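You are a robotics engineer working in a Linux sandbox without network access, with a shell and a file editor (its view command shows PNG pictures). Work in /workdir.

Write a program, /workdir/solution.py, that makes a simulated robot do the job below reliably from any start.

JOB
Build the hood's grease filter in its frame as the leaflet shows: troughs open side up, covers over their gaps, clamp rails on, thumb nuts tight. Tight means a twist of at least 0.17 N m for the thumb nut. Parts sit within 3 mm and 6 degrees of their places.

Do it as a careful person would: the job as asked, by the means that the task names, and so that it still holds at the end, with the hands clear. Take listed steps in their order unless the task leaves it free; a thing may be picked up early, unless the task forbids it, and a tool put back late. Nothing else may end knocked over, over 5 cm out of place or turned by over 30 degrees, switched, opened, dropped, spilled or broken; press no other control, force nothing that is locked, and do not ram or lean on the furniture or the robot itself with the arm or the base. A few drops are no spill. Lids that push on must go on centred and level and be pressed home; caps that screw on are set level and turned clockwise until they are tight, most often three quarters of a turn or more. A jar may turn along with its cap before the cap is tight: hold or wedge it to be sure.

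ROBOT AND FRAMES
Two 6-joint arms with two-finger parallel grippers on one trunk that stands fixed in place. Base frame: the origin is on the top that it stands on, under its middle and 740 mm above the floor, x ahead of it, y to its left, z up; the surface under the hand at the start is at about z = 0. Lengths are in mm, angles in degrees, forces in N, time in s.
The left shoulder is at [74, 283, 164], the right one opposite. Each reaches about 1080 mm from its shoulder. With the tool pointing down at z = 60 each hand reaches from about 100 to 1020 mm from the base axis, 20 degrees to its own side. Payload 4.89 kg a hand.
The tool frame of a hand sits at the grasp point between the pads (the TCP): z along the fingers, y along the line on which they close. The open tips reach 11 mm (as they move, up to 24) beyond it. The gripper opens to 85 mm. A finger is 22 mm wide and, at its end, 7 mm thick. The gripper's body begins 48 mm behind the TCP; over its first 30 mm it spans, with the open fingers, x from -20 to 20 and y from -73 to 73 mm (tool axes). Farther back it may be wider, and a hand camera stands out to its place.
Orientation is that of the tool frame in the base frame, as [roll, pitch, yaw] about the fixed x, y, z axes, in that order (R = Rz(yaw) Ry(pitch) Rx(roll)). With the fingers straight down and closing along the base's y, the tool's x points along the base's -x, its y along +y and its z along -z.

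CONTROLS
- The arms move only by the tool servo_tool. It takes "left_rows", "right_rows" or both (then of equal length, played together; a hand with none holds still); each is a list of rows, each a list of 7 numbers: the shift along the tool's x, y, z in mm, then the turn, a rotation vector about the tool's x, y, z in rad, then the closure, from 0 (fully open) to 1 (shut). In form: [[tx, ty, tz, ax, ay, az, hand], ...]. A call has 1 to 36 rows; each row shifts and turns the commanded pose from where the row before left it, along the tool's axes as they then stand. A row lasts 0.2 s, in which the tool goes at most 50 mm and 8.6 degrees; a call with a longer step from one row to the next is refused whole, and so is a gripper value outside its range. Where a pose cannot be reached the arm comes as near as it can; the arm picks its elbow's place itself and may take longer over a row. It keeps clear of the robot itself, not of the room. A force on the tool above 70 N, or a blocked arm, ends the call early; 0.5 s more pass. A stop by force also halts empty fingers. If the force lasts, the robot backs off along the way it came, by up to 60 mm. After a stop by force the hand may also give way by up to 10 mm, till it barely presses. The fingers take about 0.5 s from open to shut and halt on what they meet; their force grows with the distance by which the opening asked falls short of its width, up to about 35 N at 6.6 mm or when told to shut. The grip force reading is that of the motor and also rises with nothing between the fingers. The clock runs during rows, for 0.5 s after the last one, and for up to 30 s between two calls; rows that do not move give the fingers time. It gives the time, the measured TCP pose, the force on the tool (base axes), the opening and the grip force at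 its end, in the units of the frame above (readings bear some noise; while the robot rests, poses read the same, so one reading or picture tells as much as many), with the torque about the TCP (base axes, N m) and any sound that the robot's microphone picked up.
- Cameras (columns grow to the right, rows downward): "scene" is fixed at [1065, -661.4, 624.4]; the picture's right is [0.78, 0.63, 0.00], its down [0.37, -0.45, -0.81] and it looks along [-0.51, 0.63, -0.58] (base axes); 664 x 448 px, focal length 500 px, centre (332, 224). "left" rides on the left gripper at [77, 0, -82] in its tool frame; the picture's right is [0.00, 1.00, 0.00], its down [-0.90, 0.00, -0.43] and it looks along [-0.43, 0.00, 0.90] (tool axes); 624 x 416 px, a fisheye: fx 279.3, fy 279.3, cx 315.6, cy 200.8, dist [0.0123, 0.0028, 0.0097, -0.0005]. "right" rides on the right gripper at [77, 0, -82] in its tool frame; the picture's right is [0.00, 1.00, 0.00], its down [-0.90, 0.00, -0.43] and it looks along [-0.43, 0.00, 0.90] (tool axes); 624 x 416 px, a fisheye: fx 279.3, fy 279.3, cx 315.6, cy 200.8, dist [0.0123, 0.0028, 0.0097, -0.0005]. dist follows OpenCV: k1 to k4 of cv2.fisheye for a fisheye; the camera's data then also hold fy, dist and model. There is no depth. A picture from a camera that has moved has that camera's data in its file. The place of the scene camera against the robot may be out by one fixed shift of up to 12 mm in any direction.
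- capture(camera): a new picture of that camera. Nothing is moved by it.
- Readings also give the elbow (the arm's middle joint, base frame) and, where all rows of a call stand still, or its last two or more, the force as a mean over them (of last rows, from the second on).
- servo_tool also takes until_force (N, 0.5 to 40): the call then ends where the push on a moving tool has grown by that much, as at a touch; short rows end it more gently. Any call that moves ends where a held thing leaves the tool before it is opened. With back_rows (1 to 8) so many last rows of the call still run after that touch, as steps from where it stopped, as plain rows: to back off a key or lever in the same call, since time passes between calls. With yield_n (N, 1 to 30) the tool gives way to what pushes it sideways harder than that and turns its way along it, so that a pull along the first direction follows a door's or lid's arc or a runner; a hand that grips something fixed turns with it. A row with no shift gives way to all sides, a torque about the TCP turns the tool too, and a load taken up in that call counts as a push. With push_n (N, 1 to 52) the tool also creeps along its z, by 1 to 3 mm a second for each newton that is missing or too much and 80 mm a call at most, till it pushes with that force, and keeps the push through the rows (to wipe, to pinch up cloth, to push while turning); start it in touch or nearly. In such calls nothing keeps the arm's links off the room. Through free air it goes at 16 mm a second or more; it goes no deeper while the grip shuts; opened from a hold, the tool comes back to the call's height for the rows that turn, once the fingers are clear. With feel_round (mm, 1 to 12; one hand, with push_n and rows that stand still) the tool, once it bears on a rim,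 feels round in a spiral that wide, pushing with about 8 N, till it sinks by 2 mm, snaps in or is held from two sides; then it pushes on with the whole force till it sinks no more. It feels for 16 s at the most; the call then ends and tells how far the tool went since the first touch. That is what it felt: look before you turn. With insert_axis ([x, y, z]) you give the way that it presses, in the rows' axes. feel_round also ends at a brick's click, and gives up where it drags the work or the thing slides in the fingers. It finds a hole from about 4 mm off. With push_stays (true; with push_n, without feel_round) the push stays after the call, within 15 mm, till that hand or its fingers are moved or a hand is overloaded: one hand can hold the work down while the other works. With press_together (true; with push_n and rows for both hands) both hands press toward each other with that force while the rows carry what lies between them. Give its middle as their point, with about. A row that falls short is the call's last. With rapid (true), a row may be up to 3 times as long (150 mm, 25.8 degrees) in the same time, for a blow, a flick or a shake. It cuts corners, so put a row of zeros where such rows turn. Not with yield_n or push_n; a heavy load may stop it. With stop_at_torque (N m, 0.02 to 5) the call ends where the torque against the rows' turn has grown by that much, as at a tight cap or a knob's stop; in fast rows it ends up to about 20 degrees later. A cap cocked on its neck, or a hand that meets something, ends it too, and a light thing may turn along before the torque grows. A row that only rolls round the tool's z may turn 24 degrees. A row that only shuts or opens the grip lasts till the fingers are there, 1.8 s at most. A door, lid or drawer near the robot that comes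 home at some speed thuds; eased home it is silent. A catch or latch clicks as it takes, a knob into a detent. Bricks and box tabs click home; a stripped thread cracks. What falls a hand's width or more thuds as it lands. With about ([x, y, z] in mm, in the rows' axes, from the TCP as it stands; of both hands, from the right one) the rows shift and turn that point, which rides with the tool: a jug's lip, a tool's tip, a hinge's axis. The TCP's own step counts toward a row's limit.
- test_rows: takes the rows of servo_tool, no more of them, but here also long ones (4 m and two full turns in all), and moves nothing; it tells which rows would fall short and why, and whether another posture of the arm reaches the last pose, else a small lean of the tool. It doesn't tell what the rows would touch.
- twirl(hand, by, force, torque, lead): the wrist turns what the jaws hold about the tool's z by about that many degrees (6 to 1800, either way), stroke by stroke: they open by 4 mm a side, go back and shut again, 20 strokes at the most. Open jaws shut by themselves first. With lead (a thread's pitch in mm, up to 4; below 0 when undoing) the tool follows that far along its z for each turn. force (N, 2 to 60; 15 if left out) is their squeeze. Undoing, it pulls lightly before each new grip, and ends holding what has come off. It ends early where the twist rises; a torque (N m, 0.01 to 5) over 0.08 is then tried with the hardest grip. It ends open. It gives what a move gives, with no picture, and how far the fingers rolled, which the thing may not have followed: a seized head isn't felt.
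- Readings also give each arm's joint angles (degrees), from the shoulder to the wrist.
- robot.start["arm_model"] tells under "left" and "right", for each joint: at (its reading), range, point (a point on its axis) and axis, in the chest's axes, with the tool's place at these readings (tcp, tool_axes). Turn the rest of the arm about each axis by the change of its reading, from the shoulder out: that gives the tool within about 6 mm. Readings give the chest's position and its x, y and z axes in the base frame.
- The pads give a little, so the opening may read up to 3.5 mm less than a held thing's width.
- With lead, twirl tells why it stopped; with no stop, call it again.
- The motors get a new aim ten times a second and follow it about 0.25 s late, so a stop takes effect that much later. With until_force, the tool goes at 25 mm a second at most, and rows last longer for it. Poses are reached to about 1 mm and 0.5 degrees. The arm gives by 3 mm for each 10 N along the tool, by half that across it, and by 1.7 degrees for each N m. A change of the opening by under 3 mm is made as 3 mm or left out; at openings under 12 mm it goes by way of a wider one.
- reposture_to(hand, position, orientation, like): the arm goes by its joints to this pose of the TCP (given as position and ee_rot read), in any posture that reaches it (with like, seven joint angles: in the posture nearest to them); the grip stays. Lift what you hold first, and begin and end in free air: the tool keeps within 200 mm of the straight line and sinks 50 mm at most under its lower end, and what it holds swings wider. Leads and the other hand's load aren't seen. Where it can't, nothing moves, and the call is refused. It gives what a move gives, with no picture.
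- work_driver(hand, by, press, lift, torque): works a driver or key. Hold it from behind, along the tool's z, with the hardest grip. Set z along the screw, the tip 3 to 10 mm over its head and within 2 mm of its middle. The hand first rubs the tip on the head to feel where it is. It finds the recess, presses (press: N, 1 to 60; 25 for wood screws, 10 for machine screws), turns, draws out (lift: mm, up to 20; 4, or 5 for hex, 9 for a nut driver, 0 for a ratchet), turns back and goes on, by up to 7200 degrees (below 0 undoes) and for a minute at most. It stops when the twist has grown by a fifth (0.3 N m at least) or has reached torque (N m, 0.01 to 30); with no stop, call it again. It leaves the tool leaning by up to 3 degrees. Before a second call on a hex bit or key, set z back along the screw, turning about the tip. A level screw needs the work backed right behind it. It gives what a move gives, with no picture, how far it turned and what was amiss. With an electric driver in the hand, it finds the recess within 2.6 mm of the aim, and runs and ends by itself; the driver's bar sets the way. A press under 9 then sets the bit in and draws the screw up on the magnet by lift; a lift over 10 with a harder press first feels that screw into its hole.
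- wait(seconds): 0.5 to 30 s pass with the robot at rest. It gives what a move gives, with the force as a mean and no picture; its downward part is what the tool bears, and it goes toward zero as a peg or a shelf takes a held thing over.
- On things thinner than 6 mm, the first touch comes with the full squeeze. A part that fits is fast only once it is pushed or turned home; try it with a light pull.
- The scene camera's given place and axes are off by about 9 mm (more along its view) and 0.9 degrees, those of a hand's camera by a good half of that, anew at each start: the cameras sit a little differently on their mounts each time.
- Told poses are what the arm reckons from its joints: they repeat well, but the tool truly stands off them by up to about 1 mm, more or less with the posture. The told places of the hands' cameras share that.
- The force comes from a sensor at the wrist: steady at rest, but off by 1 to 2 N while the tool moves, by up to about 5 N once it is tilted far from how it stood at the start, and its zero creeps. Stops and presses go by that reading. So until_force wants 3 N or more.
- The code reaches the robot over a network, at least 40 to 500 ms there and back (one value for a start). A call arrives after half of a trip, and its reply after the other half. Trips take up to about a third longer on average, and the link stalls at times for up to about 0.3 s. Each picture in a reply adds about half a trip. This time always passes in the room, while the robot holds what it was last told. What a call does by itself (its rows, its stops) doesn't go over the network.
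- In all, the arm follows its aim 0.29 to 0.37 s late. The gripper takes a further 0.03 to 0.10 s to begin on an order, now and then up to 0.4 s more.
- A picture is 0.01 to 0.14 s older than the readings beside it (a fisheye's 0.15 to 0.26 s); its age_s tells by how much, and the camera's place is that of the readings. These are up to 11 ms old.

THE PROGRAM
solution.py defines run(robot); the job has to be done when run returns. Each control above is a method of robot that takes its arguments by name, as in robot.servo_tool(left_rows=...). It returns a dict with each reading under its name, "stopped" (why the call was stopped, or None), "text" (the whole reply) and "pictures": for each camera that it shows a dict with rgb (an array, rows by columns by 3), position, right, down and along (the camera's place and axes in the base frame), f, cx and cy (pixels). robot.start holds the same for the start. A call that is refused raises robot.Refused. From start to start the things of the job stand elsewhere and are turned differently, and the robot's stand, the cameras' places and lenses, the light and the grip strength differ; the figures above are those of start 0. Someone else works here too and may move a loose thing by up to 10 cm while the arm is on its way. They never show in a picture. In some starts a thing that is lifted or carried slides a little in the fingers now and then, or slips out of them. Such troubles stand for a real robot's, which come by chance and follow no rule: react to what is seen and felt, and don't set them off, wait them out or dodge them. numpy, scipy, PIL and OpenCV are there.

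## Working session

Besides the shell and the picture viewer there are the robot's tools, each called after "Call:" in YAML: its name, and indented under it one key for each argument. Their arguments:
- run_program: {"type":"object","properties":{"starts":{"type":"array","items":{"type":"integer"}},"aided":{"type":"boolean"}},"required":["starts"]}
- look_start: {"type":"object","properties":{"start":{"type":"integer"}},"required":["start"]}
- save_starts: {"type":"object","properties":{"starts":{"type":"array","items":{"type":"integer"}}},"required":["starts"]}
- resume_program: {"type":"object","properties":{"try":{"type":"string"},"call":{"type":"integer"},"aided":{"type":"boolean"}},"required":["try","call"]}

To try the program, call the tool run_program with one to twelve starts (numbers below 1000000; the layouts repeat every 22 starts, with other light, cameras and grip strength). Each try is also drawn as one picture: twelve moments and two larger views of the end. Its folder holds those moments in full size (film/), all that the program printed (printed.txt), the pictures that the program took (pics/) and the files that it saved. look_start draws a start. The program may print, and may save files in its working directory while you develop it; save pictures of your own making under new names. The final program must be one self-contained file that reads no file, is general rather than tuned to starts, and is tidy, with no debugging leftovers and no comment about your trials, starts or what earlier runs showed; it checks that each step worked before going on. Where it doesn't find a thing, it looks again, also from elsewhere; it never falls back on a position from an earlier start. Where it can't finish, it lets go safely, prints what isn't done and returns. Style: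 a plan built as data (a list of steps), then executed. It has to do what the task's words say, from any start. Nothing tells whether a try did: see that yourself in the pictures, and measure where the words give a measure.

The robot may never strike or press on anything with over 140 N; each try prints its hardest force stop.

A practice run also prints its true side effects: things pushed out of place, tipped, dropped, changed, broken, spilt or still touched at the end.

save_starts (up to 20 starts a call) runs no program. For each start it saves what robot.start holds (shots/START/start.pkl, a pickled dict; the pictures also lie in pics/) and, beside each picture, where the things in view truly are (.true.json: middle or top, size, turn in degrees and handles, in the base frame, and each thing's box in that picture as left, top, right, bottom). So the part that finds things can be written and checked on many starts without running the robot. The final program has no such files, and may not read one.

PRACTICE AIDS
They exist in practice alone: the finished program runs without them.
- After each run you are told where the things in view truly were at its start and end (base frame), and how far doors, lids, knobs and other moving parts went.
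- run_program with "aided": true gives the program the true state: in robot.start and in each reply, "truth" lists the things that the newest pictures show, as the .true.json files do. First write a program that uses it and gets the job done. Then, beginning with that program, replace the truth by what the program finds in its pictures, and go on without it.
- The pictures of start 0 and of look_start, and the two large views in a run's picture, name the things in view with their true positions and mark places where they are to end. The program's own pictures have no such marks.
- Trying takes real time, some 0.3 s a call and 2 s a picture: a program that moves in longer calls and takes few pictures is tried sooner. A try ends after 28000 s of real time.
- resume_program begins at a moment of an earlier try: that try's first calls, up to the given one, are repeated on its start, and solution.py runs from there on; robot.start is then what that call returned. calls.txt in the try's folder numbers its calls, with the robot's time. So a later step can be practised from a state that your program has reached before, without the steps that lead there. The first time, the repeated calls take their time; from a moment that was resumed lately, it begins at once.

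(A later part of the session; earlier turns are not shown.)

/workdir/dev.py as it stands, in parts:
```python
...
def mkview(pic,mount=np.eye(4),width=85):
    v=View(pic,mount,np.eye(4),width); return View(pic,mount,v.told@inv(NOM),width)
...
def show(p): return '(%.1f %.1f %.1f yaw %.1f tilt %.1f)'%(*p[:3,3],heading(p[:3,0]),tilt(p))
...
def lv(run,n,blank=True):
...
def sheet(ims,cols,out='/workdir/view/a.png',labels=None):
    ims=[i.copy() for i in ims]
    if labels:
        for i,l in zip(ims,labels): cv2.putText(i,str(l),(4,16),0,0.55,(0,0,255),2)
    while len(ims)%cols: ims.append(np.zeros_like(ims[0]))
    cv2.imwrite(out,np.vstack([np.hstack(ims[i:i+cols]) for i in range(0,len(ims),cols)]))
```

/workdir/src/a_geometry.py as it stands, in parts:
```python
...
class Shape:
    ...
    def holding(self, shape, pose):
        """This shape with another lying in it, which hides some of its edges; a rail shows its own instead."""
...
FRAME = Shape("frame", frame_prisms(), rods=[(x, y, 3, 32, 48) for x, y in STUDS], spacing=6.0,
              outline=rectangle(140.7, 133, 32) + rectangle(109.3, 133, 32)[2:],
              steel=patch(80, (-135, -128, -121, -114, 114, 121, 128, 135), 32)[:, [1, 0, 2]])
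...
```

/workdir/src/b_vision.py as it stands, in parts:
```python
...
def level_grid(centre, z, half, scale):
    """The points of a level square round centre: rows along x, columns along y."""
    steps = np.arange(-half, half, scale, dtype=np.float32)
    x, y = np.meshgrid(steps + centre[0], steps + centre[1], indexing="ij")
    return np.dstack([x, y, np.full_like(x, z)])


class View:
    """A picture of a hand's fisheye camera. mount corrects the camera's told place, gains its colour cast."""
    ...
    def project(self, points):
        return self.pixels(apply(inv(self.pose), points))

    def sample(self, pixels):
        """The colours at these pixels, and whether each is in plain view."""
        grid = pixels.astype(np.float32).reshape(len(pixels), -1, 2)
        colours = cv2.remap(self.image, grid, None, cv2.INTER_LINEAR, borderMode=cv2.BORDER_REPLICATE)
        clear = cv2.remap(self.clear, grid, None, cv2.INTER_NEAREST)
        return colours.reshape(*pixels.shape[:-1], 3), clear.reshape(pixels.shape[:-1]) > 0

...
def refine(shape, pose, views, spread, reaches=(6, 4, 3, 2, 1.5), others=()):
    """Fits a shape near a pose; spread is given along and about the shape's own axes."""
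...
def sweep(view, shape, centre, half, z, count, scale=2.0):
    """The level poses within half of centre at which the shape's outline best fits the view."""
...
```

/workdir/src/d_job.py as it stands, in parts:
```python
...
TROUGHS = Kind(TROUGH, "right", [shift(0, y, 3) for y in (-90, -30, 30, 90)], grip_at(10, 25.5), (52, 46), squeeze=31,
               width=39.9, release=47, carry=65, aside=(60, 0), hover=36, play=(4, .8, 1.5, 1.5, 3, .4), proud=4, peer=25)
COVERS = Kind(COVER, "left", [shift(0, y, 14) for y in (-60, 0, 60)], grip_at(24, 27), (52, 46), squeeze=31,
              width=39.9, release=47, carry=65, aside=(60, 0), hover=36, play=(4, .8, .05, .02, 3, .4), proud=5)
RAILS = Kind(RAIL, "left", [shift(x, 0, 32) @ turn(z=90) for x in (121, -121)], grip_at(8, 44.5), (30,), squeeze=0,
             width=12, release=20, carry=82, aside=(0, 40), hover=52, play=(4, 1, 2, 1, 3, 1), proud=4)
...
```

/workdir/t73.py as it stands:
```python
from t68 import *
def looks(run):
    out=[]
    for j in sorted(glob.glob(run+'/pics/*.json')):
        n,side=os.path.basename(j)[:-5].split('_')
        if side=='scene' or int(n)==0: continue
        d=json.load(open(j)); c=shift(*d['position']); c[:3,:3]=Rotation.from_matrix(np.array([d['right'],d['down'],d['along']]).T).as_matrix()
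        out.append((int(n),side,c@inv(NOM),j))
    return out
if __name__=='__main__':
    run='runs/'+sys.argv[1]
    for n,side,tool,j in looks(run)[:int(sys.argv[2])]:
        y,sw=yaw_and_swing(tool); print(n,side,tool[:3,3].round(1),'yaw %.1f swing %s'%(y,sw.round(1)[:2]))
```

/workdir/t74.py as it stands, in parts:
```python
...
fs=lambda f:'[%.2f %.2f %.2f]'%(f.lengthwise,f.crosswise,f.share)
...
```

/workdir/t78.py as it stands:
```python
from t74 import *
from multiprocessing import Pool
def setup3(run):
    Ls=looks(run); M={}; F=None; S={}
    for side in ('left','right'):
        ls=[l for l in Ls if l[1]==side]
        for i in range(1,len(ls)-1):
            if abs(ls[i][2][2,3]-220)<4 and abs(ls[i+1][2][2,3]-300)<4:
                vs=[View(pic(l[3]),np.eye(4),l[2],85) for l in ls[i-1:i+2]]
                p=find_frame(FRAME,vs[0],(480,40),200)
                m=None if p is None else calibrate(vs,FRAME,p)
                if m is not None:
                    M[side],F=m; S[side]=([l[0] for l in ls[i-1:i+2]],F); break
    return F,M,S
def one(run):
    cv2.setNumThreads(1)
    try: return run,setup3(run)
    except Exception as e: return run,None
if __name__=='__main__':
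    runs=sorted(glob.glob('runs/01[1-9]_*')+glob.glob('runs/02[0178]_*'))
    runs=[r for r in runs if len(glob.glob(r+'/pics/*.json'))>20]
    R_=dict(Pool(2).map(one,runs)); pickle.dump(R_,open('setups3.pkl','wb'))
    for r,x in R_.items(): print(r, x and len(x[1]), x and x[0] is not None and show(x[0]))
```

```bash
cd /workdir; cat > t93.py <<'E'
from t78 import *
run='runs/030_start5508'
F,M,S=setup3(run); D={l[0]:l for l in looks(run)}
def V(n,w=85):
    l=D[n]; v=View(pic(l[3]),M[l[1]],l[2],w); v.rgb=pic(l[3])['rgb']; return v
sh=FRAME
for k in (TROUGHS,COVERS,RAILS):
    for s in k.seats: sh=sh.holding(k.shape,s)
ims=[]
for n in (299,301,303,305,307,309,311):
    v=V(n)
    c=sweep(v,sh,(480,40),200,0,5)
    print(n,[show(p) for p in c])
    print('    ',[fs(refine(sh,p,[v],[10,10,8,1,1,3])) for p in c])
    f=refine(sh,F,[v],[10,10,8,1,1,3]); print('   true',show(f.pose),fs(f))
    ims.append(raw(v))
sheet(ims[:4],2)
E
python3 t93.py
```

```text
299 ['(450.0 68.0 0.0 yaw 178.0 tilt 0.0)', '(464.0 96.0 0.0 yaw 172.0 tilt 0.0)', '(428.0 68.0 0.0 yaw 0.0 tilt 0.0)', '(452.0 110.0 0.0 yaw 0.0 tilt 0.0)', '(460.0 76.0 0.0 yaw 172.0 tilt 0.0)']
     ['[0.34 0.29 0.30]', '[0.20 0.21 0.21]', '[0.35 0.35 0.35]', '[0.23 0.31 0.28]', '[0.25 0.25 0.25]']
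   true (466.3 95.2 0.7 yaw 89.0 tilt 0.3) [0.72 0.69 0.70]
301 []
     []
   true (465.7 95.5 1.2 yaw 89.0 tilt 0.1) [0.74 0.80 0.78]
303 ['(452.0 68.0 0.0 yaw 178.0 tilt 0.0)', '(454.0 130.0 0.0 yaw 178.0 tilt 0.0)', '(464.0 66.0 0.0 yaw 178.0 tilt 0.0)', '(472.0 102.0 0.0 yaw 6.0 tilt 0.0)', '(556.0 64.0 0.0 yaw 176.0 tilt 0.0)']
     ['[0.44 0.32 0.36]', '[0.23 0.43 0.36]', '[0.49 0.31 0.37]', '[0.20 0.28 0.25]', '[0.28 0.19 0.22]']
   true (466.3 95.2 0.5 yaw 89.0 tilt 0.1) [0.71 0.83 0.79]
305 ['(450.0 66.0 0.0 yaw 178.0 tilt 0.0)', '(428.0 68.0 0.0 yaw 0.0 tilt 0.0)', '(466.0 92.0 0.0 yaw 174.0 tilt 0.0)', '(460.0 78.0 0.0 yaw 172.0 tilt 0.0)', '(440.0 74.0 0.0 yaw 4.0 tilt 0.0)']
     ['[0.34 0.29 0.30]', '[0.34 0.32 0.33]', '[0.18 0.24 0.22]', '[0.25 0.27 0.26]', '[0.19 0.23 0.21]']
   true (465.9 95.4 0.6 yaw 88.9 tilt 0.3) [0.71 0.71 0.71]
307 []
     []
   true (465.7 95.3 1.2 yaw 89.0 tilt 0.0) [0.81 0.74 0.76]
309 ['(450.0 68.0 0.0 yaw 178.0 tilt 0.0)', '(464.0 66.0 0.0 yaw 178.0 tilt 0.0)', '(478.0 68.0 0.0 yaw 0.0 tilt 0.0)', '(558.0 62.0 0.0 yaw 176.0 tilt 0.0)', '(454.0 126.0 0.0 yaw 178.0 tilt 0.0)']
     ['[0.45 0.26 0.33]', '[0.48 0.28 0.35]', '[0.46 0.25 0.32]', '[0.27 0.17 0.20]', '[0.23 0.41 0.34]']
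   true (466.3 95.0 0.4 yaw 89.0 tilt 0.1) [0.68 0.83 0.78]
311 ['(450.0 66.0 0.0 yaw 178.0 tilt 0.0)', '(428.0 68.0 0.0 yaw 0.0 tilt 0.0)', '(468.0 100.0 0.0 yaw 88.0 tilt 0.0)', '(466.0 88.0 0.0 yaw 88.0 tilt 0.0)', '(458.0 76.0 0.0 yaw 172.0 tilt 0.0)']
     ['[0.39 0.33 0.35]', '[0.33 0.30 0.31]', '[0.72 0.71 0.72]', '[0.70 0.70 0.70]', '[0.20 0.22 0.22]']
   true (466.2 95.3 0.8 yaw 88.9 tilt 0.2) [0.72 0.71 0.71]
```

View /workdir/view/a.png

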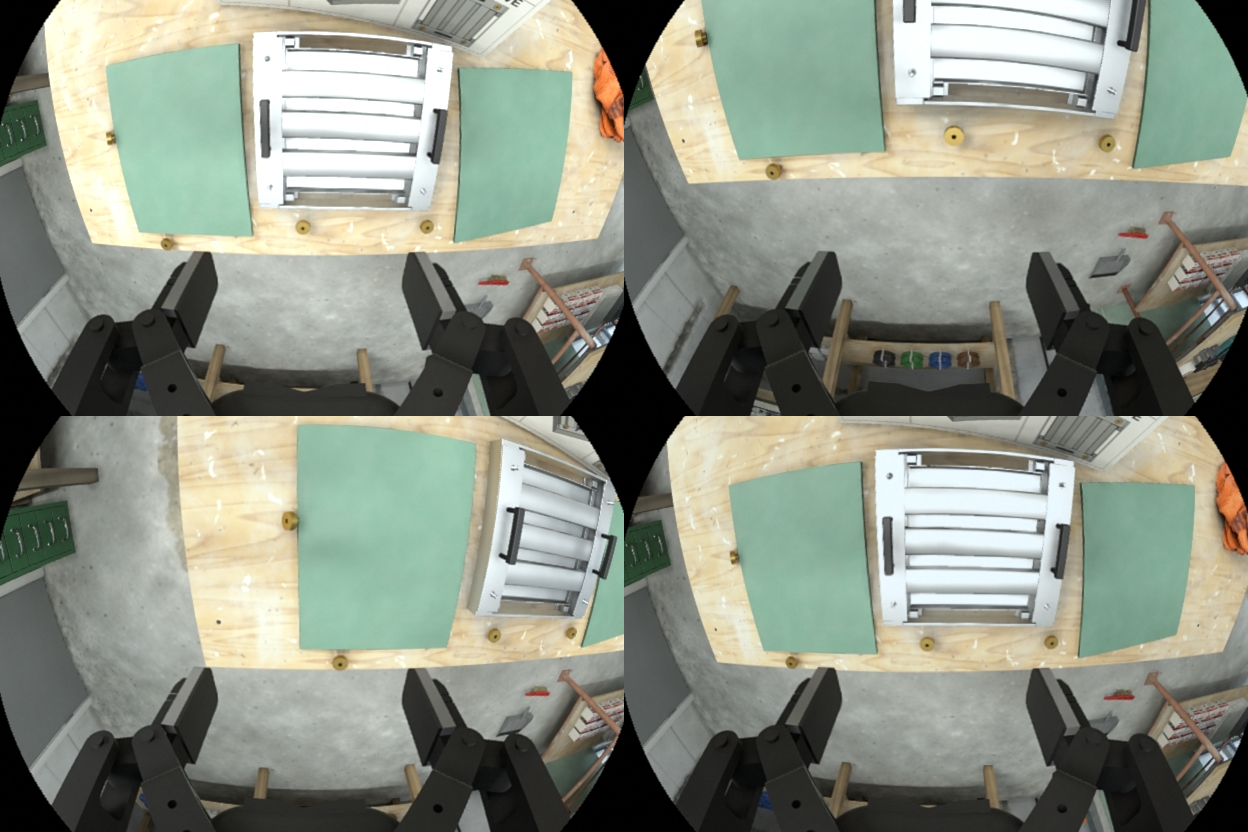

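Call:
save_starts:
  starts: [8000,8001,8002,8003,8004,8005,8006,8007,8008,8009,8010,8011,8012,8013,8014,8015,8016,8017,8018,8019]

```text
shots/8000: start.pkl, pics/000_scene.true.json, pics/000_right.true.json, pics/000_left.true.json
shots/8001: start.pkl, pics/000_scene.true.json, pics/000_right.true.json, pics/000_left.true.json
shots/8002: start.pkl, pics/000_scene.true.json, pics/000_right.true.json, pics/000_left.true.json
shots/8003: start.pkl, pics/000_scene.true.json, pics/000_right.true.json, pics/000_left.true.json
shots/8004: start.pkl, pics/000_scene.true.json, pics/000_right.true.json, pics/000_left.true.json
shots/8005: start.pkl, pics/000_scene.true.json, pics/000_right.true.json, pics/000_left.true.json
shots/8006: start.pkl, pics/000_scene.true.json, pics/000_right.true.json, pics/000_left.true.json
shots/8007: start.pkl, pics/000_scene.true.json, pics/000_right.true.json, pics/000_left.true.json
shots/8008: start.pkl, pics/000_scene.true.json, pics/000_right.true.json, pics/000_left.true.json
shots/8009: start.pkl, pics/000_scene.true.json, pics/000_right.true.json, pics/000_left.true.json
shots/8010: start.pkl, pics/000_scene.true.json, pics/000_right.true.json, pics/000_left.true.json
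shots/8011: start.pkl, pics/000_scene.true.json, pics/000_right.true.json, pics/000_left.true.json
shots/8012: start.pkl, pics/000_scene.true.json, pics/000_right.true.json, pics/000_left.true.json
shots/8013: start.pkl, pics/000_scene.true.json, pics/000_right.true.json, pics/000_left.true.json
shots/8014: start.pkl, pics/000_scene.true.json, pics/000_right.true.json, pics/000_left.true.json
shots/8015: start.pkl, pics/000_scene.true.json, pics/000_right.true.json, pics/000_left.true.json
shots/8016: start.pkl, pics/000_scene.true.json, pics/000_right.true.json, pics/000_left.true.json
shots/8017: start.pkl, pics/000_scene.true.json, pics/000_right.true.json, pics/000_left.true.json
shots/8018: start.pkl, pics/000_scene.true.json, pics/000_right.true.json, pics/000_left.true.json
shots/8019: start.pkl, pics/000_scene.true.json, pics/000_right.true.json, pics/000_left.true.json
```

```bash
cd /workdir; ls shots/8000 shots/8000/pics
```

```text
shots/8000:
pics
start.pkl

shots/8000/pics:
000_left.json
000_left.png
000_left.true.json
000_right.json
000_right.png
000_right.true.json
000_scene.json
000_scene.png
000_scene.true.json
```

Call:
save_starts:
  starts: [8020,8021,8022,8023,8024,8025,8026,8027,8028,8029,8030,8031,8032,8033,8034,8035,8036,8037,8038,8039]

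```text
shots/8020: start.pkl, pics/000_scene.true.json, pics/000_right.true.json, pics/000_left.true.json
shots/8021: start.pkl, pics/000_scene.true.json, pics/000_right.true.json, pics/000_left.true.json
shots/8022: start.pkl, pics/000_scene.true.json, pics/000_right.true.json, pics/000_left.true.json
shots/8023: start.pkl, pics/000_scene.true.json, pics/000_right.true.json, pics/000_left.true.json
shots/8024: start.pkl, pics/000_scene.true.json, pics/000_right.true.json, pics/000_left.true.json
shots/8025: start.pkl, pics/000_scene.true.json, pics/000_right.true.json, pics/000_left.true.json
shots/8026: start.pkl, pics/000_scene.true.json, pics/000_right.true.json, pics/000_left.true.json
shots/8027: start.pkl, pics/000_scene.true.json, pics/000_right.true.json, pics/000_left.true.json
shots/8028: start.pkl, pics/000_scene.true.json, pics/000_right.true.json, pics/000_left.true.json
shots/8029: start.pkl, pics/000_scene.true.json, pics/000_right.true.json, pics/000_left.true.json
shots/8030: start.pkl, pics/000_scene.true.json, pics/000_right.true.json, pics/000_left.true.json
shots/8031: start.pkl, pics/000_scene.true.json, pics/000_right.true.json, pics/000_left.true.json
shots/8032: start.pkl, pics/000_scene.true.json, pics/000_right.true.json, pics/000_left.true.json
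shots/8033: start.pkl, pics/000_scene.true.json, pics/000_right.true.json, pics/000_left.true.json
shots/8034: start.pkl, pics/000_scene.true.json, pics/000_right.true.json, pics/000_left.true.json
shots/8035: start.pkl, pics/000_scene.true.json, pics/000_right.true.json, pics/000_left.true.json
shots/8036: start.pkl, pics/000_scene.true.json, pics/000_right.true.json, pics/000_left.true.json
shots/8037: start.pkl, pics/000_scene.true.json, pics/000_right.true.json, pics/000_left.true.json
shots/8038: start.pkl, pics/000_scene.true.json, pics/000_right.true.json, pics/000_left.true.json
shots/8039: start.pkl, pics/000_scene.true.json, pics/000_right.true.json, pics/000_left.true.json
```

Call:
save_starts:
  starts: [8040,8041,8042,8043,8044,8045,8046,8047,8048,8049,8050,8051,8052,8053,8054,8055,8056,8057,8058,8059]

```text
shots/8040: start.pkl, pics/000_scene.true.json, pics/000_right.true.json, pics/000_left.true.json
shots/8041: start.pkl, pics/000_scene.true.json, pics/000_right.true.json, pics/000_left.true.json
shots/8042: start.pkl, pics/000_scene.true.json, pics/000_right.true.json, pics/000_left.true.json
shots/8043: start.pkl, pics/000_scene.true.json, pics/000_right.true.json, pics/000_left.true.json
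shots/8044: start.pkl, pics/000_scene.true.json, pics/000_right.true.json, pics/000_left.true.json
shots/8045: start.pkl, pics/000_scene.true.json, pics/000_right.true.json, pics/000_left.true.json
shots/8046: start.pkl, pics/000_scene.true.json, pics/000_right.true.json, pics/000_left.true.json
shots/8047: start.pkl, pics/000_scene.true.json, pics/000_right.true.json, pics/000_left.true.json
shots/8048: start.pkl, pics/000_scene.true.json, pics/000_right.true.json, pics/000_left.true.json
shots/8049: start.pkl, pics/000_scene.true.json, pics/000_right.true.json, pics/000_left.true.json
shots/8050: start.pkl, pics/000_scene.true.json, pics/000_right.true.json, pics/000_left.true.json
shots/8051: start.pkl, pics/000_scene.true.json, pics/000_right.true.json, pics/000_left.true.json
shots/8052: start.pkl, pics/000_scene.true.json, pics/000_right.true.json, pics/000_left.true.json
shots/8053: start.pkl, pics/000_scene.true.json, pics/000_right.true.json, pics/000_left.true.json
shots/8054: start.pkl, pics/000_scene.true.json, pics/000_right.true.json, pics/000_left.true.json
shots/8055: start.pkl, pics/000_scene.true.json, pics/000_right.true.json, pics/000_left.true.json
shots/8056: start.pkl, pics/000_scene.true.json, pics/000_right.true.json, pics/000_left.true.json
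shots/8057: start.pkl, pics/000_scene.true.json, pics/000_right.true.json, pics/000_left.true.json
shots/8058: start.pkl, pics/000_scene.true.json, pics/000_right.true.json, pics/000_left.true.json
shots/8059: start.pkl, pics/000_scene.true.json, pics/000_right.true.json, pics/000_left.true.json
```

Call:
save_starts:
  starts: [8060,8061,8062,8063,8064,8065,8066,8067,8068,8069,8070,8071,8072,8073,8074,8075,8076,8077,8078,8079]

```text
shots/8060: start.pkl, pics/000_scene.true.json, pics/000_right.true.json, pics/000_left.true.json
shots/8061: start.pkl, pics/000_scene.true.json, pics/000_right.true.json, pics/000_left.true.json
shots/8062: start.pkl, pics/000_scene.true.json, pics/000_right.true.json, pics/000_left.true.json
shots/8063: start.pkl, pics/000_scene.true.json, pics/000_right.true.json, pics/000_left.true.json
shots/8064: start.pkl, pics/000_scene.true.json, pics/000_right.true.json, pics/000_left.true.json
shots/8065: start.pkl, pics/000_scene.true.json, pics/000_right.true.json, pics/000_left.true.json
shots/8066: start.pkl, pics/000_scene.true.json, pics/000_right.true.json, pics/000_left.true.json
shots/8067: start.pkl, pics/000_scene.true.json, pics/000_right.true.json, pics/000_left.true.json
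shots/8068: start.pkl, pics/000_scene.true.json, pics/000_right.true.json, pics/000_left.true.json
shots/8069: start.pkl, pics/000_scene.true.json, pics/000_right.true.json, pics/000_left.true.json
shots/8070: start.pkl, pics/000_scene.true.json, pics/000_right.true.json, pics/000_left.true.json
shots/8071: start.pkl, pics/000_scene.true.json, pics/000_right.true.json, pics/000_left.true.json
shots/8072: start.pkl, pics/000_scene.true.json, pics/000_right.true.json, pics/000_left.true.json
shots/8073: start.pkl, pics/000_scene.true.json, pics/000_right.true.json, pics/000_left.true.json
shots/8074: start.pkl, pics/000_scene.true.json, pics/000_right.true.json, pics/000_left.true.json
shots/8075: start.pkl, pics/000_scene.true.json, pics/000_right.true.json, pics/000_left.true.json
shots/8076: start.pkl, pics/000_scene.true.json, pics/000_right.true.json, pics/000_left.true.json
shots/8077: start.pkl, pics/000_scene.true.json, pics/000_right.true.json, pics/000_left.true.json
shots/8078: start.pkl, pics/000_scene.true.json, pics/000_right.true.json, pics/000_left.true.json
shots/8079: start.pkl, pics/000_scene.true.json, pics/000_right.true.json, pics/000_left.true.json
```

Call:
save_starts:
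  starts: [8080,8081,8082,8083,8084,8085,8086,8087,8088,8089,8090,8091,8092,8093,8094,8095,8096,8097,8098,8099]

```text
shots/8080: start.pkl, pics/000_scene.true.json, pics/000_right.true.json, pics/000_left.true.json
shots/8081: start.pkl, pics/000_scene.true.json, pics/000_right.true.json, pics/000_left.true.json
shots/8082: start.pkl, pics/000_scene.true.json, pics/000_right.true.json, pics/000_left.true.json
shots/8083: start.pkl, pics/000_scene.true.json, pics/000_right.true.json, pics/000_left.true.json
shots/8084: start.pkl, pics/000_scene.true.json, pics/000_right.true.json, pics/000_left.true.json
shots/8085: start.pkl, pics/000_scene.true.json, pics/000_right.true.json, pics/000_left.true.json
shots/8086: start.pkl, pics/000_scene.true.json, pics/000_right.true.json, pics/000_left.true.json
shots/8087: start.pkl, pics/000_scene.true.json, pics/000_right.true.json, pics/000_left.true.json
shots/8088: start.pkl, pics/000_scene.true.json, pics/000_right.true.json, pics/000_left.true.json
shots/8089: start.pkl, pics/000_scene.true.json, pics/000_right.true.json, pics/000_left.true.json
shots/8090: start.pkl, pics/000_scene.true.json, pics/000_right.true.json, pics/000_left.true.json
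shots/8091: start.pkl, pics/000_scene.true.json, pics/000_right.true.json, pics/000_left.true.json
shots/8092: start.pkl, pics/000_scene.true.json, pics/000_right.true.json, pics/000_left.true.json
shots/8093: start.pkl, pics/000_scene.true.json, pics/000_right.true.json, pics/000_left.true.json
shots/8094: start.pkl, pics/000_scene.true.json, pics/000_right.true.json, pics/000_left.true.json
shots/8095: start.pkl, pics/000_scene.true.json, pics/000_right.true.json, pics/000_left.true.json
shots/8096: start.pkl, pics/000_scene.true.json, pics/000_right.true.json, pics/000_left.true.json
shots/8097: start.pkl, pics/000_scene.true.json, pics/000_right.true.json, pics/000_left.true.json
shots/8098: start.pkl, pics/000_scene.true.json, pics/000_right.true.json, pics/000_left.true.json
shots/8099: start.pkl, pics/000_scene.true.json, pics/000_right.true.json, pics/000_left.true.json
```

```bash
cd /workdir; cat > t94.py <<'E'
from t74 import *
rows=[]
for d in sorted(glob.glob('shots/8???'))+sorted(glob.glob('runs/02[78]_*')+glob.glob('runs/030_*')):
    for side in ('left','right'):
        p=pic(d+'/pics/000_%s.json'%side); v=mkview(p)
        g=level_grid((490,20),0,400,4)[60:150]
        c,clear=v.sample(v.project(g)); c=c[clear]
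        gr=c[(c[:,1]>1.12*c[:,0]+4)]
        m=np.median(gr,0) if len(gr)>50 else np.zeros(3)
        im=np.asarray(p['rgb'],np.float32).mean(2)[40:250,120:500]
        e=np.abs(np.diff(im,axis=1)); 
        rows.append((d[-4:],side,(c.min(1)>=248).mean(),m,np.percentile(e,99.5),np.median(e)))
rows.sort(key=lambda r:-r[3][1])
print(len(rows))
for r in rows[:22]+rows[-14:]: print(r[0],r[1],'sat %.2f'%r[2],r[3].round(),'sharp %.0f grain %.1f'%r[4:])
print('by saturation'); 
for r in sorted(rows,key=lambda r:-r[2])[:16]: print(r[0],r[1],'sat %.2f'%r[2],r[3].round(),'sharp %.0f grain %.1f'%r[4:])
print('blur'); 
for r in sorted(rows,key=lambda r:r[4]/(r[3][1]+1))[:8]: print(r[0],r[1],'sat %.2f'%r[2],r[3].round(),'sharp %.0f grain %.1f'%r[4:])
print('grain'); 
for r in sorted(rows,key=lambda r:-r[5])[:8]: print(r[0],r[1],'sat %.2f'%r[2],r[3].round(),'sharp %.0f grain %.1f'%r[4:])
E
python3 t94.py
```

```text
272
5513 left sat 0.20 [162. 199. 171.] sharp 51 grain 0.7
8017 right sat 0.15 [156. 190. 155.] sharp 30 grain 1.0
8002 left sat 0.15 [145. 186. 177.] sharp 46 grain 1.0
5508 right sat 0.08 [143. 182. 160.] sharp 20 grain 1.0
8055 right sat 0.15 [151. 178. 156.] sharp 37 grain 1.3
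8047 right sat 0.13 [146. 176. 158.] sharp 31 grain 1.7
8083 left sat 0.14 [140. 175. 154.] sharp 56 grain 1.3
4409 left sat 0.11 [146. 174. 153.] sharp 32 grain 1.0
8057 left sat 0.04 [141. 172. 143.] sharp 53 grain 1.0
8083 right sat 0.15 [132. 168. 148.] sharp 73 grain 1.3
8099 right sat 0.10 [135. 166. 147.] sharp 30 grain 1.7
5515 left sat 0.11 [134. 166. 152.] sharp 57 grain 1.3
8040 left sat 0.12 [133. 166. 150.] sharp 49 grain 1.0
8017 left sat 0.11 [137. 165. 131.] sharp 45 grain 2.0
8089 right sat 0.14 [130. 164. 144.] sharp 52 grain 1.0
5513 right sat 0.15 [137. 163. 141.] sharp 68 grain 1.3
8085 left sat 0.08 [137. 162. 142.] sharp 50 grain 1.0
3307 right sat 0.12 [128. 160. 146.] sharp 60 grain 1.7
8070 right sat 0.09 [130. 160. 135.] sharp 70 grain 1.3
3310 left sat 0.11 [133. 160. 140.] sharp 62 grain 1.0
8016 right sat 0.11 [123. 159. 142.] sharp 18 grain 1.7
8087 right sat 0.12 [131. 159. 135.] sharp 53 grain 1.0
8029 right sat 0.01 [ 88. 112.  97.] sharp 64 grain 2.0
8091 right sat 0.00 [ 88. 111. 100.] sharp 60 grain 1.3
8003 left sat 0.00 [ 81. 110.  99.] sharp 60 grain 1.3
5500 left sat 0.00 [ 89. 110.  92.] sharp 48 grain 1.0
3305 left sat 0.00 [ 90. 110.  90.] sharp 41 grain 1.0
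8013 left sat 0.00 [ 85. 109.  94.] sharp 38 grain 1.0
3318 right sat 0.00 [ 88. 109.  90.] sharp 69 grain 1.3
8060 left sat 0.00 [ 88. 107.  93.] sharp 41 grain 1.0
5519 left sat 0.00 [ 80. 107. 102.] sharp 53 grain 1.0
4405 left sat 0.00 [ 84. 106.  99.] sharp 58 grain 1.3
8073 right sat 0.00 [ 84. 102.  85.] sharp 44 grain 2.0
5519 right sat 0.00 [ 78. 101.  95.] sharp 49 grain 2.0
8033 left sat 0.00 [ 81. 100.  84.] sharp 61 grain 1.0
4409 right sat 0.00 [0. 0. 0.] sharp 42 grain 1.7
by saturation
5513 left sat 0.20 [162. 199. 171.] sharp 51 grain 0.7
5513 right sat 0.15 [137. 163. 141.] sharp 68 grain 1.3
8055 right sat 0.15 [151. 178. 156.] sharp 37 grain 1.3
8087 left sat 0.15 [128. 153. 132.] sharp 35 grain 1.0
8083 right sat 0.15 [132. 168. 148.] sharp 73 grain 1.3
8017 right sat 0.15 [156. 190. 155.] sharp 30 grain 1.0
8002 left sat 0.15 [145. 186. 177.] sharp 46 grain 1.0
8083 left sat 0.14 [140. 175. 154.] sharp 56 grain 1.3
8089 right sat 0.14 [130. 164. 144.] sharp 52 grain 1.0
8047 right sat 0.13 [146. 176. 158.] sharp 31 grain 1.7
8040 left sat 0.12 [133. 166. 150.] sharp 49 grain 1.0
8087 right sat 0.12 [131. 159. 135.] sharp 53 grain 1.0
4421 left sat 0.12 [129. 158. 147.] sharp 40 grain 1.0
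8030 left sat 0.12 [121. 146. 131.] sharp 45 grain 1.7
8069 left sat 0.12 [121. 148. 131.] sharp 47 grain 1.0
8070 left sat 0.12 [128. 158. 138.] sharp 39 grain 1.0
blur
4408 right sat 0.08 [125. 157. 140.] sharp 17 grain 2.0
8038 right sat 0.06 [117. 147. 124.] sharp 16 grain 1.7
3308 right sat 0.00 [113. 140. 120.] sharp 15 grain 1.3
5508 right sat 0.08 [143. 182. 160.] sharp 20 grain 1.0
8082 right sat 0.08 [119. 154. 137.] sharp 18 grain 1.0
8016 right sat 0.11 [123. 159. 142.] sharp 18 grain 1.7
8060 right sat 0.06 [120. 147. 126.] sharp 21 grain 1.0
8017 right sat 0.15 [156. 190. 155.] sharp 30 grain 1.0
grain
8079 left sat 0.00 [108. 129. 105.] sharp 48 grain 2.3
3312 left sat 0.00 [105. 128. 112.] sharp 50 grain 2.3
5511 right sat 0.04 [100. 127. 108.] sharp 53 grain 2.3
8017 left sat 0.11 [137. 165. 131.] sharp 45 grain 2.0
4408 right sat 0.08 [125. 157. 140.] sharp 17 grain 2.0
8011 right sat 0.10 [121. 156. 144.] sharp 49 grain 2.0
8097 right sat 0.06 [118. 150. 139.] sharp 44 grain 2.0
8006 left sat 0.11 [124. 149. 129.] sharp 70 grain 2.0
```

```bash
cd /workdir; ls runs | tail -50 | tr '\n' ' '; echo; for r in runs/029_*; do echo $r $(ls $r | grep -c pkl) $(wc -l < $r/log.txt); done; head -12 runs/030_start5500/calls.txt | cut -c1-250; ls runs/030_start5500; cat mk.sh; grep -n "note(" src/*.py | cut -c1-190
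```

```text
021_start2214 021_start2216 021_start2217 021_start2220 021_start2221 022_start2207 023_start2207 024_start2207 025_start2207 026_start2207 027_start3300 027_start3303 027_start3305 027_start3306 027_start3307 027_start3308 027_start3310 027_start3312 027_start3315 027_start3316 027_start3318 027_start3319 028_start4401 028_start4402 028_start4404 028_start4405 028_start4408 028_start4409 028_start4411 028_start4413 028_start4414 028_start4417 028_start4420 028_start4421 029_start4405 029_start4408 029_start4409 029_start4421 030_start5500 030_start5502 030_start5504 030_start5505 030_start5508 030_start5509 030_start5511 030_start5513 030_start5515 030_start5517 030_start5519 030_start5521 
runs/029_start4405 81 149
runs/029_start4408 121 225
runs/029_start4409 140 317
runs/029_start4421 95 165
1 3.2 s servo_tool
2 5.0 s servo_tool
3 5.3 s capture
4 9.6 s servo_tool
5 9.9 s capture
6 13.6 s servo_tool
7 13.9 s capture
8 18.2 s servo_tool
9 18.5 s capture
10 25.4 s servo_tool
11 28.6 s servo_tool
12 28.9 s capture
calls.txt
film
film.png
pics
printed.txt
solution.py
#!/bin/bash
# mk.sh [extra.py ...] : development build
cd /workdir; cat src/[a-z]_*.py src/dev_tail.txt "$@" > solution.py; python3 -m py_compile solution.py && wc -l solution.py
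src/d_job.py:133:        note("survey", self.frame.pose, arm.mount, arm.gains)
src/d_job.py:139:        note("frame", fit, inv(self.frame.pose) @ fit.pose)
src/d_job.py:163:            note("leaflet", pose)
src/d_job.py:197:            note("pushed", side, start, end, short, arm.reading("wrist_force"))
src/d_job.py:234:        note("scan", *kept)
src/d_job.py:303:        note("pre", fit, inv(thing.pose) @ fit.pose)
src/d_job.py:316:        note("grip", short, arm.width)
src/d_job.py:345:        note("held", best, inv(held) @ best.pose)
src/d_job.py:380:            note("set", above, arm.reading("wrist_force"), arm.reading("wrist_torque"))
src/d_job.py:413:        note("feel", heights, np.degrees(slope))
src/d_job.py:429:            note("bar", fit, fit.pose, inv(self.frame.pose) @ fit.pose)
src/d_job.py:433:                note("down", down, inv(self.frame.pose @ seat) @ down.pose)
src/d_job.py:500:        note("stud", fit, inv(pose) @ fit.pose)
src/d_job.py:527:        note("nut", wheel, off, fit, fit and fit.pose)
src/d_job.py:616:            note("stroke", turned, stopped, arm.reading("wrist_force"), arm.reading("wrist_torque"), arm.width)
src/d_job.py:620:                note("step", turned, arm.twist - unloaded)
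src/d_job.py:665:        note("final nut", off)
src/d_job.py:703:                note("DONE", step.name)
src/d_job.py:707:                note("TROUBLE", str(trouble))
```

```bash
cd /workdir; cat src/dev_tail.txt; sed -n 1,60p runs/029_start4409/log.txt | cut -c1-170; for r in runs/02[01]_*; do echo -n "$r $(ls $r | grep -c pkl); "; done
```

```text
# ---- development only
import os, pickle, time, json
_LOG = open("log.txt", "w")
_STATE = {"n": 0, "pic": 0, "clock": 0}
def _fmt(x):
    if isinstance(x, Fit): return "fit[%.2f %.2f %.2f]" % (x.lengthwise, x.crosswise, x.share)
    if isinstance(x, Thing): return "%s%s%.2f" % (x.shape.name[:5], _fmt(x.pose), x.sure)
    if isinstance(x, np.ndarray) and x.shape == (4, 4):
        return "(%.1f %.1f %.1f y%.1f r%.1f p%.1f)" % (*x[:3, 3], *Rotation.from_matrix(x[:3, :3]).as_euler("ZYX", degrees=True)[[0, 2, 1]])
    if isinstance(x, np.ndarray): return str(np.round(x, 2).tolist())
    if isinstance(x, float): return "%.2f" % x
    return str(x)
def note(*a):
    print("c%d p%d t%.0f" % (_STATE["n"], _STATE["pic"], _STATE["clock"]), *map(_fmt, a), file=_LOG, flush=True)
    if a[0] == "DONE":
        print("  real %.0f" % (time.time() - _T0), file=_LOG, flush=True)
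        j = _STATE["job"]
        pickle.dump(dict(step=a[1], mounts={k: v.mount for k, v in j.arms.items()}, closure={k: v.closure for k, v in j.arms.items()}, frame=j.frame.pose, leaflet=j.leaflet and j.leaflet.pose,
                         built=[(t.shape.name, t.pose) for t in j.built], loose=[(t.shape.name, t.pose, t.sure) for t in j.loose]), open("state_%d.pkl" % _STATE["n"], "wb"))
RESUME = None
CAP, REAL_CAP, _T0 = 1550, 12600, time.time()
class _Cap(BaseException): pass
def _guard(action):
    def act(job, subject):
        try: action(job, subject)
        except (Trouble, job.robot.Refused): raise
        except Exception as e:
            import traceback; note("CRASH", traceback.format_exc()); raise Trouble("crash")
    return act
def _restore(j):
    global PLAN
    st = pickle.load(open(RESUME, "rb")); K = {k.shape.name: k for k in j.free}
    _STATE["n"] = int(RESUME.split("_")[-1][:-4])
    j.frame = Thing(FRAME, st["frame"])
    if st["leaflet"] is not None: j.leaflet = Thing(LEAFLET, st["leaflet"])
    for k, a in j.arms.items(): a.mount, a.closure, a.leaflet = st["mounts"][k], st["closure"][k], st["leaflet"]
    for n, p in st["built"]: j.build_in(K[n], j.seat_under(K[n], j.frame.pose @ p, 10), p)
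    j.loose = [Thing(K[n].shape, p, s) for n, p, s in st["loose"]]
    PLAN = PLAN[[s.name for s in PLAN].index(st["step"]) + 1:]
def curve(arm):
    pass
class _Robot:
    def __init__(s, r):
        s.r, s.start, s.Refused = r, dict(r.start), r.Refused
        if RESUME and "arm_model" not in s.start: s.start["arm_model"] = pickle.load(open(os.path.dirname(RESUME) + "/model.pkl", "rb"))
        pickle.dump(s.start["arm_model"], open("model.pkl", "wb"))
    def __getattr__(s, name):
        def call(**k):
            out = getattr(s.r, name)(**k)
            _STATE["n"] += 1; _STATE["clock"] = out.get("clock", _STATE["clock"])
            if _STATE["clock"] > CAP or time.time() - _T0 > REAL_CAP: raise _Cap()
            if out.get("stopped") and "torque grew" not in out["stopped"] and "push" not in out["stopped"][:90]: note("  stop:", out["stopped"][:200])
            for l in out.get("text", "").split("\n"):
                if "sound" in l or "hear" in l or "thud" in l or "crack" in l: note("  text:", l[:200])
            if name == "capture":
                _STATE["pic"] += 1
                _STATE["last"] = out
            return out
        return call
_look = Arm.look
def _devlook(self):
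    v = _look(self)
    out = _STATE["last"]; p = dict(out["pictures"][self.side]); rgb = p.pop("rgb")
    job = _STATE["job"]
    pickle.dump(dict(pic=p, png=cv2.imencode(".png", np.asarray(rgb))[1], side=self.side, mount=self.mount, tool=self.pose, width=self.width, truth=out.get("truth"),
                     load=self.load and (self.load.shape.name, self.load.pose), frame=job.frame and job.frame.pose,
                     built=[(t.shape.name, t.pose) for t in job.built], loose=[(t.shape.name, t.pose) for t in job.loose]), open("v%03d.pkl" % _STATE["pic"], "wb"))
    return v
Arm.look = _devlook
_init = Job.__init__
def _devinit(self, robot):
    _init(self, robot); _STATE["job"] = self
    if RESUME: _restore(self)
Job.__init__ = _devinit
_run = run
def run(robot):
    cv2.setNumThreads(1)
    t = time.time()
    PLAN[:] = [Step(s.name, _guard(s.action), s.subject) for s in PLAN]
    try: _run(_Robot(robot))
    except _Cap: note("CAP")
    finally: note("END real %.0f cpu %.0f" % (time.time() - t, time.process_time()))
c7 p3 t13 survey (484.1 11.4 0.0 y90.1 r0.0 p0.0) (-0.6 2.9 -1.8 y-0.1 r0.2 p-0.1) [1.0, 1.0, 1.0199999809265137]
c7 p3 t13 DONE survey by the left hand
  real 48
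c9 p4 t18 leaflet (282.6 -8.7 0.0 y91.3 r0.0 p0.0)
c9 p4 t18 DONE look at the leaflet
  real 65
c16 p7 t35 survey (484.2 11.4 0.0 y90.2 r0.0 p0.0) (8.3 -1.5 8.7 y0.0 r0.3 p0.4) [1.0, 1.149999976158142, 1.3200000524520874]
c16 p7 t35 DONE survey by the right hand
  real 125
c20 p9 t45 scan troug(441.8 -312.4 8.4 y87.3 r0.0 p0.0)0.93 troug(376.5 -309.3 9.4 y87.5 r0.3 p-0.0)0.88 troug(507.4 -315.6 8.9 y87.4 r-0.6 p0.0)0.82 troug(576.4 -318.4 5
c22 p10 t50 bar fit[0.93 1.00 0.93] (441.1 -312.0 8.1 y87.3 r-0.0 p-0.0) (-323.3 44.3 8.1 y-2.9 r-0.0 p-0.0)
c24 p11 t53 pre fit[0.89 1.00 0.90] (-0.0 -0.5 0.0 y-0.0 r0.0 p0.0)
c27 p11 t57 grip 0.38 40.00
c30 p12 t61 held fit[0.81 0.80 0.80] (-0.2 -1.5 -0.1 y0.0 r1.1 p0.6)
c30 p12 t61 frame fit[0.88 0.63 0.69] (0.3 0.7 -0.3 y0.0 r-0.0 p-0.0)
c32 p13 t64 frame fit[0.68 0.71 0.71] (-0.3 -0.1 0.4 y0.0 r0.0 p-0.0)
c36 p13 t70   stop: stopped in row 11 (right hand): the force on the tool changed by as much as was asked; the commanded pose now lies on the row's line, as far along as 
c36 p13 t70 set 0.62 [0.1, 0.1, 1.5] [-0.08, 0.01, 0.03]
c41 p14 t80 frame fit[0.77 0.76 0.76] (-0.9 -2.0 0.2 y0.1 r0.0 p-0.0)
c41 p14 t80 bar fit[0.94 0.97 0.94] (576.1 11.2 4.7 y-89.4 r0.0 p0.0) (0.0 -90.4 4.3 y-179.7 r0.0 p-0.0)
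c41 p14 t80 forced doubt fit[0.94 0.97 0.94]
c41 p14 t80 down fit[0.94 0.70 0.94] (0.0 -0.5 1.1 y0.3 r-0.1 p-0.0)
c43 p14 t85   stop: stopped in row 6 (right hand): the force on the tool changed by as much as was asked; the commanded pose now lies on the row's line, as far along as t
c46 p14 t91   stop: stopped in row 6 (right hand): the force on the tool changed by as much as was asked; the commanded pose now lies on the row's line, as far along as t
c47 p14 t92 feel [np.float64(30.6), np.float64(30.6)] 0.00
c47 p14 t92 DONE trough 1
  real 319
c52 p16 t102 bar fit[0.98 1.00 0.99] (376.9 -310.1 7.7 y87.3 r-0.0 p0.0) (-320.0 110.7 7.4 y-3.0 r-0.0 p0.0)
c54 p17 t104 pre fit[0.96 0.91 0.96] (-0.5 -0.4 -0.0 y0.0 r0.0 p-0.0)
c59 p17 t111 grip 0.49 40.00
c62 p18 t116 held fit[0.81 1.00 0.83] (-0.2 -1.4 -0.6 y0.1 r-0.1 p0.0)
c62 p18 t116 frame fit[0.76 0.57 0.63] (-1.1 -0.2 -0.1 y-0.1 r0.0 p-0.0)
c64 p19 t118 frame fit[0.70 0.71 0.71] (0.8 -0.4 0.3 y0.0 r0.0 p-0.0)
c68 p19 t125   stop: stopped in row 11 (right hand): the force on the tool changed by as much as was asked; the commanded pose now lies on the row's line, as far along as
c68 p19 t125 set -0.74 [0.3, 0.1, -0.7] [0.06, 0.01, -0.03]
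c73 p20 t131 frame fit[0.70 0.80 0.78] (0.6 0.4 -0.3 y0.1 r0.0 p-0.0)
c73 p20 t131 bar fit[0.90 0.94 0.90] (516.0 11.3 4.8 y90.2 r-0.0 p-0.0) (0.2 -30.2 4.5 y-0.2 r-0.0 p0.0)
c73 p20 t131 down fit[0.92 0.94 0.92] (0.1 -0.2 1.2 y-0.2 r-0.0 p-0.0)
c73 p20 t131 DONE trough 2
  real 448
c78 p22 t141 bar fit[0.98 1.00 0.99] (509.0 -316.4 7.6 y87.4 r-0.0 p0.0) (-327.4 -21.2 7.4 y-3.0 r-0.0 p0.0)
c80 p23 t144 pre fit[0.95 1.00 0.96] (-0.6 -0.1 -0.0 y-0.0 r-0.0 p-0.0)
c82 p23 t147 grip 0.68 40.00
c85 p24 t151 held fit[0.83 1.00 0.84] (-0.2 -1.2 0.2 y-0.2 r-0.4 p0.1)
c85 p24 t151 frame fit[0.67 0.60 0.62] (-1.2 -0.3 -0.1 y-0.0 r0.0 p-0.0)
c87 p25 t154 frame fit[0.60 0.67 0.65] (0.5 0.1 0.1 y-0.1 r0.0 p-0.0)
c91 p25 t160   stop: stopped in row 11 (right hand): the force on the tool changed by as much as was asked; the commanded pose now lies on the row's line, as far along as
c91 p25 t160 set 0.30 [1.2, 0.5, 0.0] [-0.11, 0.17, -0.02]
c96 p26 t166 frame fit[0.78 0.78 0.78] (0.9 -0.0 -0.0 y0.1 r0.0 p-0.0)
c96 p26 t166 bar fit[0.95 1.00 0.96] (455.8 11.0 4.6 y90.5 r-0.0 p-0.0) (0.1 30.2 4.4 y0.1 r-0.0 p0.0)
c96 p26 t166 down fit[0.96 1.00 0.96] (0.0 0.2 1.1 y0.1 r-0.0 p-0.0)
c96 p26 t166 DONE trough 3
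  real 570
c101 p28 t176 bar fit[0.99 1.00 1.00] (574.6 -320.0 7.7 y87.4 r-0.0 p0.0) (-331.6 -86.5 7.5 y-3.0 r-0.0 p0.0)
c103 p29 t179 pre fit[0.95 1.00 0.95] (-0.1 -0.7 -0.0 y-0.0 r-0.0 p0.0)
c108 p29 t186 grip 0.61 40.00
c111 p30 t191 held fit[0.82 0.88 0.82] (-0.5 -1.0 -0.3 y0.1 r0.3 p-0.0)
c111 p30 t191 frame fit[0.67 0.51 0.55] (-1.4 0.1 -0.5 y-0.2 r0.0 p0.0)
c113 p31 t193 frame fit[0.56 0.62 0.60] (0.5 -0.2 0.0 y0.0 r0.0 p-0.0)
c117 p31 t200   stop: stopped in row 11 (right hand): the force on the tool changed by as much as was asked; the commanded pose now lies on the row's line, as far along a
runs/020_start1116 0; runs/021_start2201 138; runs/021_start2202 138; runs/021_start2204 127; runs/021_start2207 204; runs/021_start2209 136; runs/021_start2211 123; runs/021_start2213 131; runs/021_start2214 142; runs/021_start2216 128; runs/021_start2217 124; runs/021_start2220 127; runs/021_start2221 130; 
```

```bash
cd /workdir; nproc; cat > t95.py <<'E'
from t74 import *
from multiprocessing import Pool
import re
def greenof(v):
    c,clear=v.sample(v.project(level_grid((490,20),0,400,4)[60:150])); c=c[clear]
    gr=c[(c[:,1]>1.12*c[:,0]+4)&(c[:,1]>c[:,2])]; return np.median(gr,0)[1]
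def bright(v,g):
    p=dict(v.d['pic']); p['rgb']=np.clip(v.rgb.astype(np.float32)*g,0,255).round().astype(np.uint8)
    w=View(p,v.d['mount'],v.d['tool'],v.d['width'])
    for k in ('d','frame','held','loose'): setattr(w,k,getattr(v,k))
    w.rgb=p['rgb']; return w
def gains(run,target):
    G={}
    for n in range(1,9):
        v=lv(run,n)
        if v.d['tool'][2,3]<350: G.setdefault(v.d['side'],[]).append(greenof(v))
    return {k:target/np.median(x[:3]) for k,x in G.items()}
if __name__=='__main__':
    Ls=looks('runs/030_start5513')
    print([round(greenof(mkview(pic(l[3])))) for l in Ls])
    for run in ('021_start2213','021_start2201'):
        g=gains(run,205); print(g)
        for n in (1,2,3):
            v=bright(lv(run,n),g['left']); print(n,(v.rgb[20:300,100:520].min(2)>=250).mean())
    run='021_start2213'; g=gains(run,205)
    log=open('runs/'+run+'/log.txt').read()
    print('\n'.join(l[:150] for l in log.split('\n') if 'stop:' not in l)[3400:6000])
E
python3 t95.py
```

```text
2
[237, 193, 230, 241, 182, 212, 223, 209, 213, 223, 209, 220, 238, 182, 209, 234, 215, 208, 228, 203, 223, 214, 194, 221, 239, 196, 231, 209, 206, 223]
{'left': np.float32(1.3866721), 'right': np.float32(1.768064)}Traceback (most recent call last):
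  File "/workdir/t95.py", line 24, in <module>
    v=bright(lv(run,n),g['left']); print(n,(v.rgb[20:300,100:520].min(2)>=250).mean())
  File "/workdir/t95.py", line 9, in bright
    w=View(p,v.d['mount'],v.d['tool'],v.d['width'])
  File "sol", line 300, in __init__
ValueError: matmul: Input operand 1 does not have enough dimensions (has 0, gufunc core with signature (n?,k),(k,m?)->(n?,m?) requires 1)
```

```bash
cd /workdir; sed -i "s/w=View(p,v.d\['mount'\],/w=View(p,np.eye(4) if v.d['mount'] is None else v.d['mount'],/; s/,205)/,222)/g" t95.py; python3 t95.py
```

```text
[237, 193, 230, 241, 182, 212, 223, 209, 213, 223, 209, 220, 238, 182, 209, 234, 215, 208, 228, 203, 223, 214, 194, 221, 239, 196, 231, 209, 206, 223]
{'left': np.float32(1.5016645), 'right': np.float32(1.9146839)}
1 0.34988945578231295
2 0.3169047619047619
3 0.3142431972789116
{'left': np.float32(1.5228115), 'right': np.float32(1.4762543)}
1 0.303358843537415
2 0.4124404761904762
3 0.3834948979591837
7 p33 t184 frame fit[0.65 0.57 0.59] (0.3 0.6 -0.0 y-0.1 r0.0 p0.0)
c121 p33 t190 set 0.66 [-0.6, -0.3, 0.5] [0.09, -0.14, -0.02]
c126 p34 t196 frame fit[0.74 0.78 0.77] (-0.4 0.3 -0.2 y0.0 r-0.0 p-0.0)
c126 p34 t196 bar fit[0.82 1.00 0.83] (390.7 5.1 5.3 y88.1 r-0.0 p-0.0) (0.2 90.1 4.6 y-0.0 r0.0 p0.0)
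c126 p34 t196 down fit[0.84 1.00 0.85] (0.1 0.1 1.2 y-0.0 r-0.1 p-0.0)
c126 p34 t196 DONE trough 4
  real 672
c131 p36 t207 scan cover(373.3 303.8 8.8 y90.8 r-0.0 p0.1)1.00 cover(438.8 304.6 9.0 y90.7 r-0.0 p0.1)1.00 cover(504.2 305.4 8.9 y90.6 r0.0 p0.2)1.00 
c133 p37 t211 bar fit[0.79 1.00 0.84] (373.1 304.3 10.0 y90.6 r-0.0 p-0.0) (298.7 117.5 9.3 y2.5 r0.0 p0.0)
c135 p38 t213 pre fit[0.74 1.00 0.78] (-0.3 -0.1 -0.0 y0.1 r0.0 p0.0)
c140 p38 t220 grip 0.47 39.90
c143 p39 t228 held fit[0.84 0.83 0.84] (-0.3 0.4 0.0 y0.1 r0.0 p3.3)
c143 p39 t228 frame fit[0.82 0.63 0.67] (0.4 2.0 -0.2 y-0.1 r0.0 p0.0)
c145 p40 t230 frame fit[0.81 0.67 0.71] (-0.4 -0.9 -0.1 y0.0 r0.0 p-0.0)
c149 p40 t235 set 4.99 [0.1, 0.3, -0.4] [-0.05, 0.0, 0.0]
c154 p41 t240 frame fit[0.80 0.76 0.77] (0.2 0.2 -0.2 y-0.0 r-0.0 p0.0)
c154 p41 t240 bar fit[0.86 0.78 0.85] (540.0 -1.3 18.3 y87.5 r0.0 p0.0) (-1.5 -60.6 18.1 y-0.6 r0.0 p0.0)
c154 p41 t240 down fit[0.94 0.58 0.85] (0.2 1.1 0.9 y-0.3 r0.0 p-0.0)
c154 p41 t240 DONE cover 1
  real 846
c158 p43 t248 bar fit[0.78 1.00 0.83] (439.2 305.2 10.6 y90.4 r-0.0 p-0.0) (301.4 50.7 10.4 y2.4 r0.0 p0.0)
c160 p44 t251 pre fit[0.48 1.00 0.56] (-0.3 0.4 -0.0 y-0.2 r-0.0 p0.0)
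c163 p44 t255 grip 0.63 39.90
c166 p45 t262 held fit[0.96 0.94 0.96] (-0.1 -0.0 0.0 y-0.2 r-0.0 p0.4)
c166 p45 t262 frame fit[0.66 0.61 0.63] (-0.3 -0.0 0.3 y-0.2 r0.0 p-0.0)
c168 p46 t264 frame fit[0.84 0.66 0.72] (-0.0 -0.5 0.2 y0.2 r-0.0 p0.0)
c172 p46 t271 set -0.66 [-0.2, 0.5, 1.4] [0.13, -0.01, 0.04]
c177 p47 t276 frame fit[0.77 0.75 0.75] (0.2 0.2 -0.2 y-0.0 r-0.0 p-0.0)
c177 p47 t276 bar fit[0.92 0.75 0.88] (478.5 3.5 15.5 y88.3 r0.0 p-0.0) (1.2 1.3 15.0 y0.3 r0.0 p0.0)
c177 p47 t276 down fit[0.95 0.58 0.86] (-0.1 0.5 -0.3 y0.1 r0.0 p0.1)
c177 p47 t276 DONE cover 2
  real 983
c181 p49 t284 bar fit[0.91 1.00 0.93] (505.2 306.3 6.2 y90.3 r0.4 p-2.7) (304.8 -15.0 5.7 y2.3 r0.4 p-2.7)
c183 p50 t288 bar fit[0.79 0.88 0.81] (505.2 305.6 8.1 y90.4 r-0.0 p0.0) (304.1 -15.0 7.7 y2.4 r0.0 p0.0)
c185 p51 t297 pre fit[0.66 1.00 0.72] (-0.8 0.1 -0.0 y0.2 r-0.0 p0.0)
c189 p51 t302 grip 0.39 39.90
c192 p52 t309 held fit[0.98 0.83 0.95] (-0.6 0.8 0.0 y0.1 r0.0 p1.0)
c192 p52 t309 frame fit[0.86 0.65 0.70] (-0.4 0.3 0.0 y-0.0 r-0.0 p0.0)
c194 p53 t312 frame fit[0.78 0.68 0.71] (0.1
```

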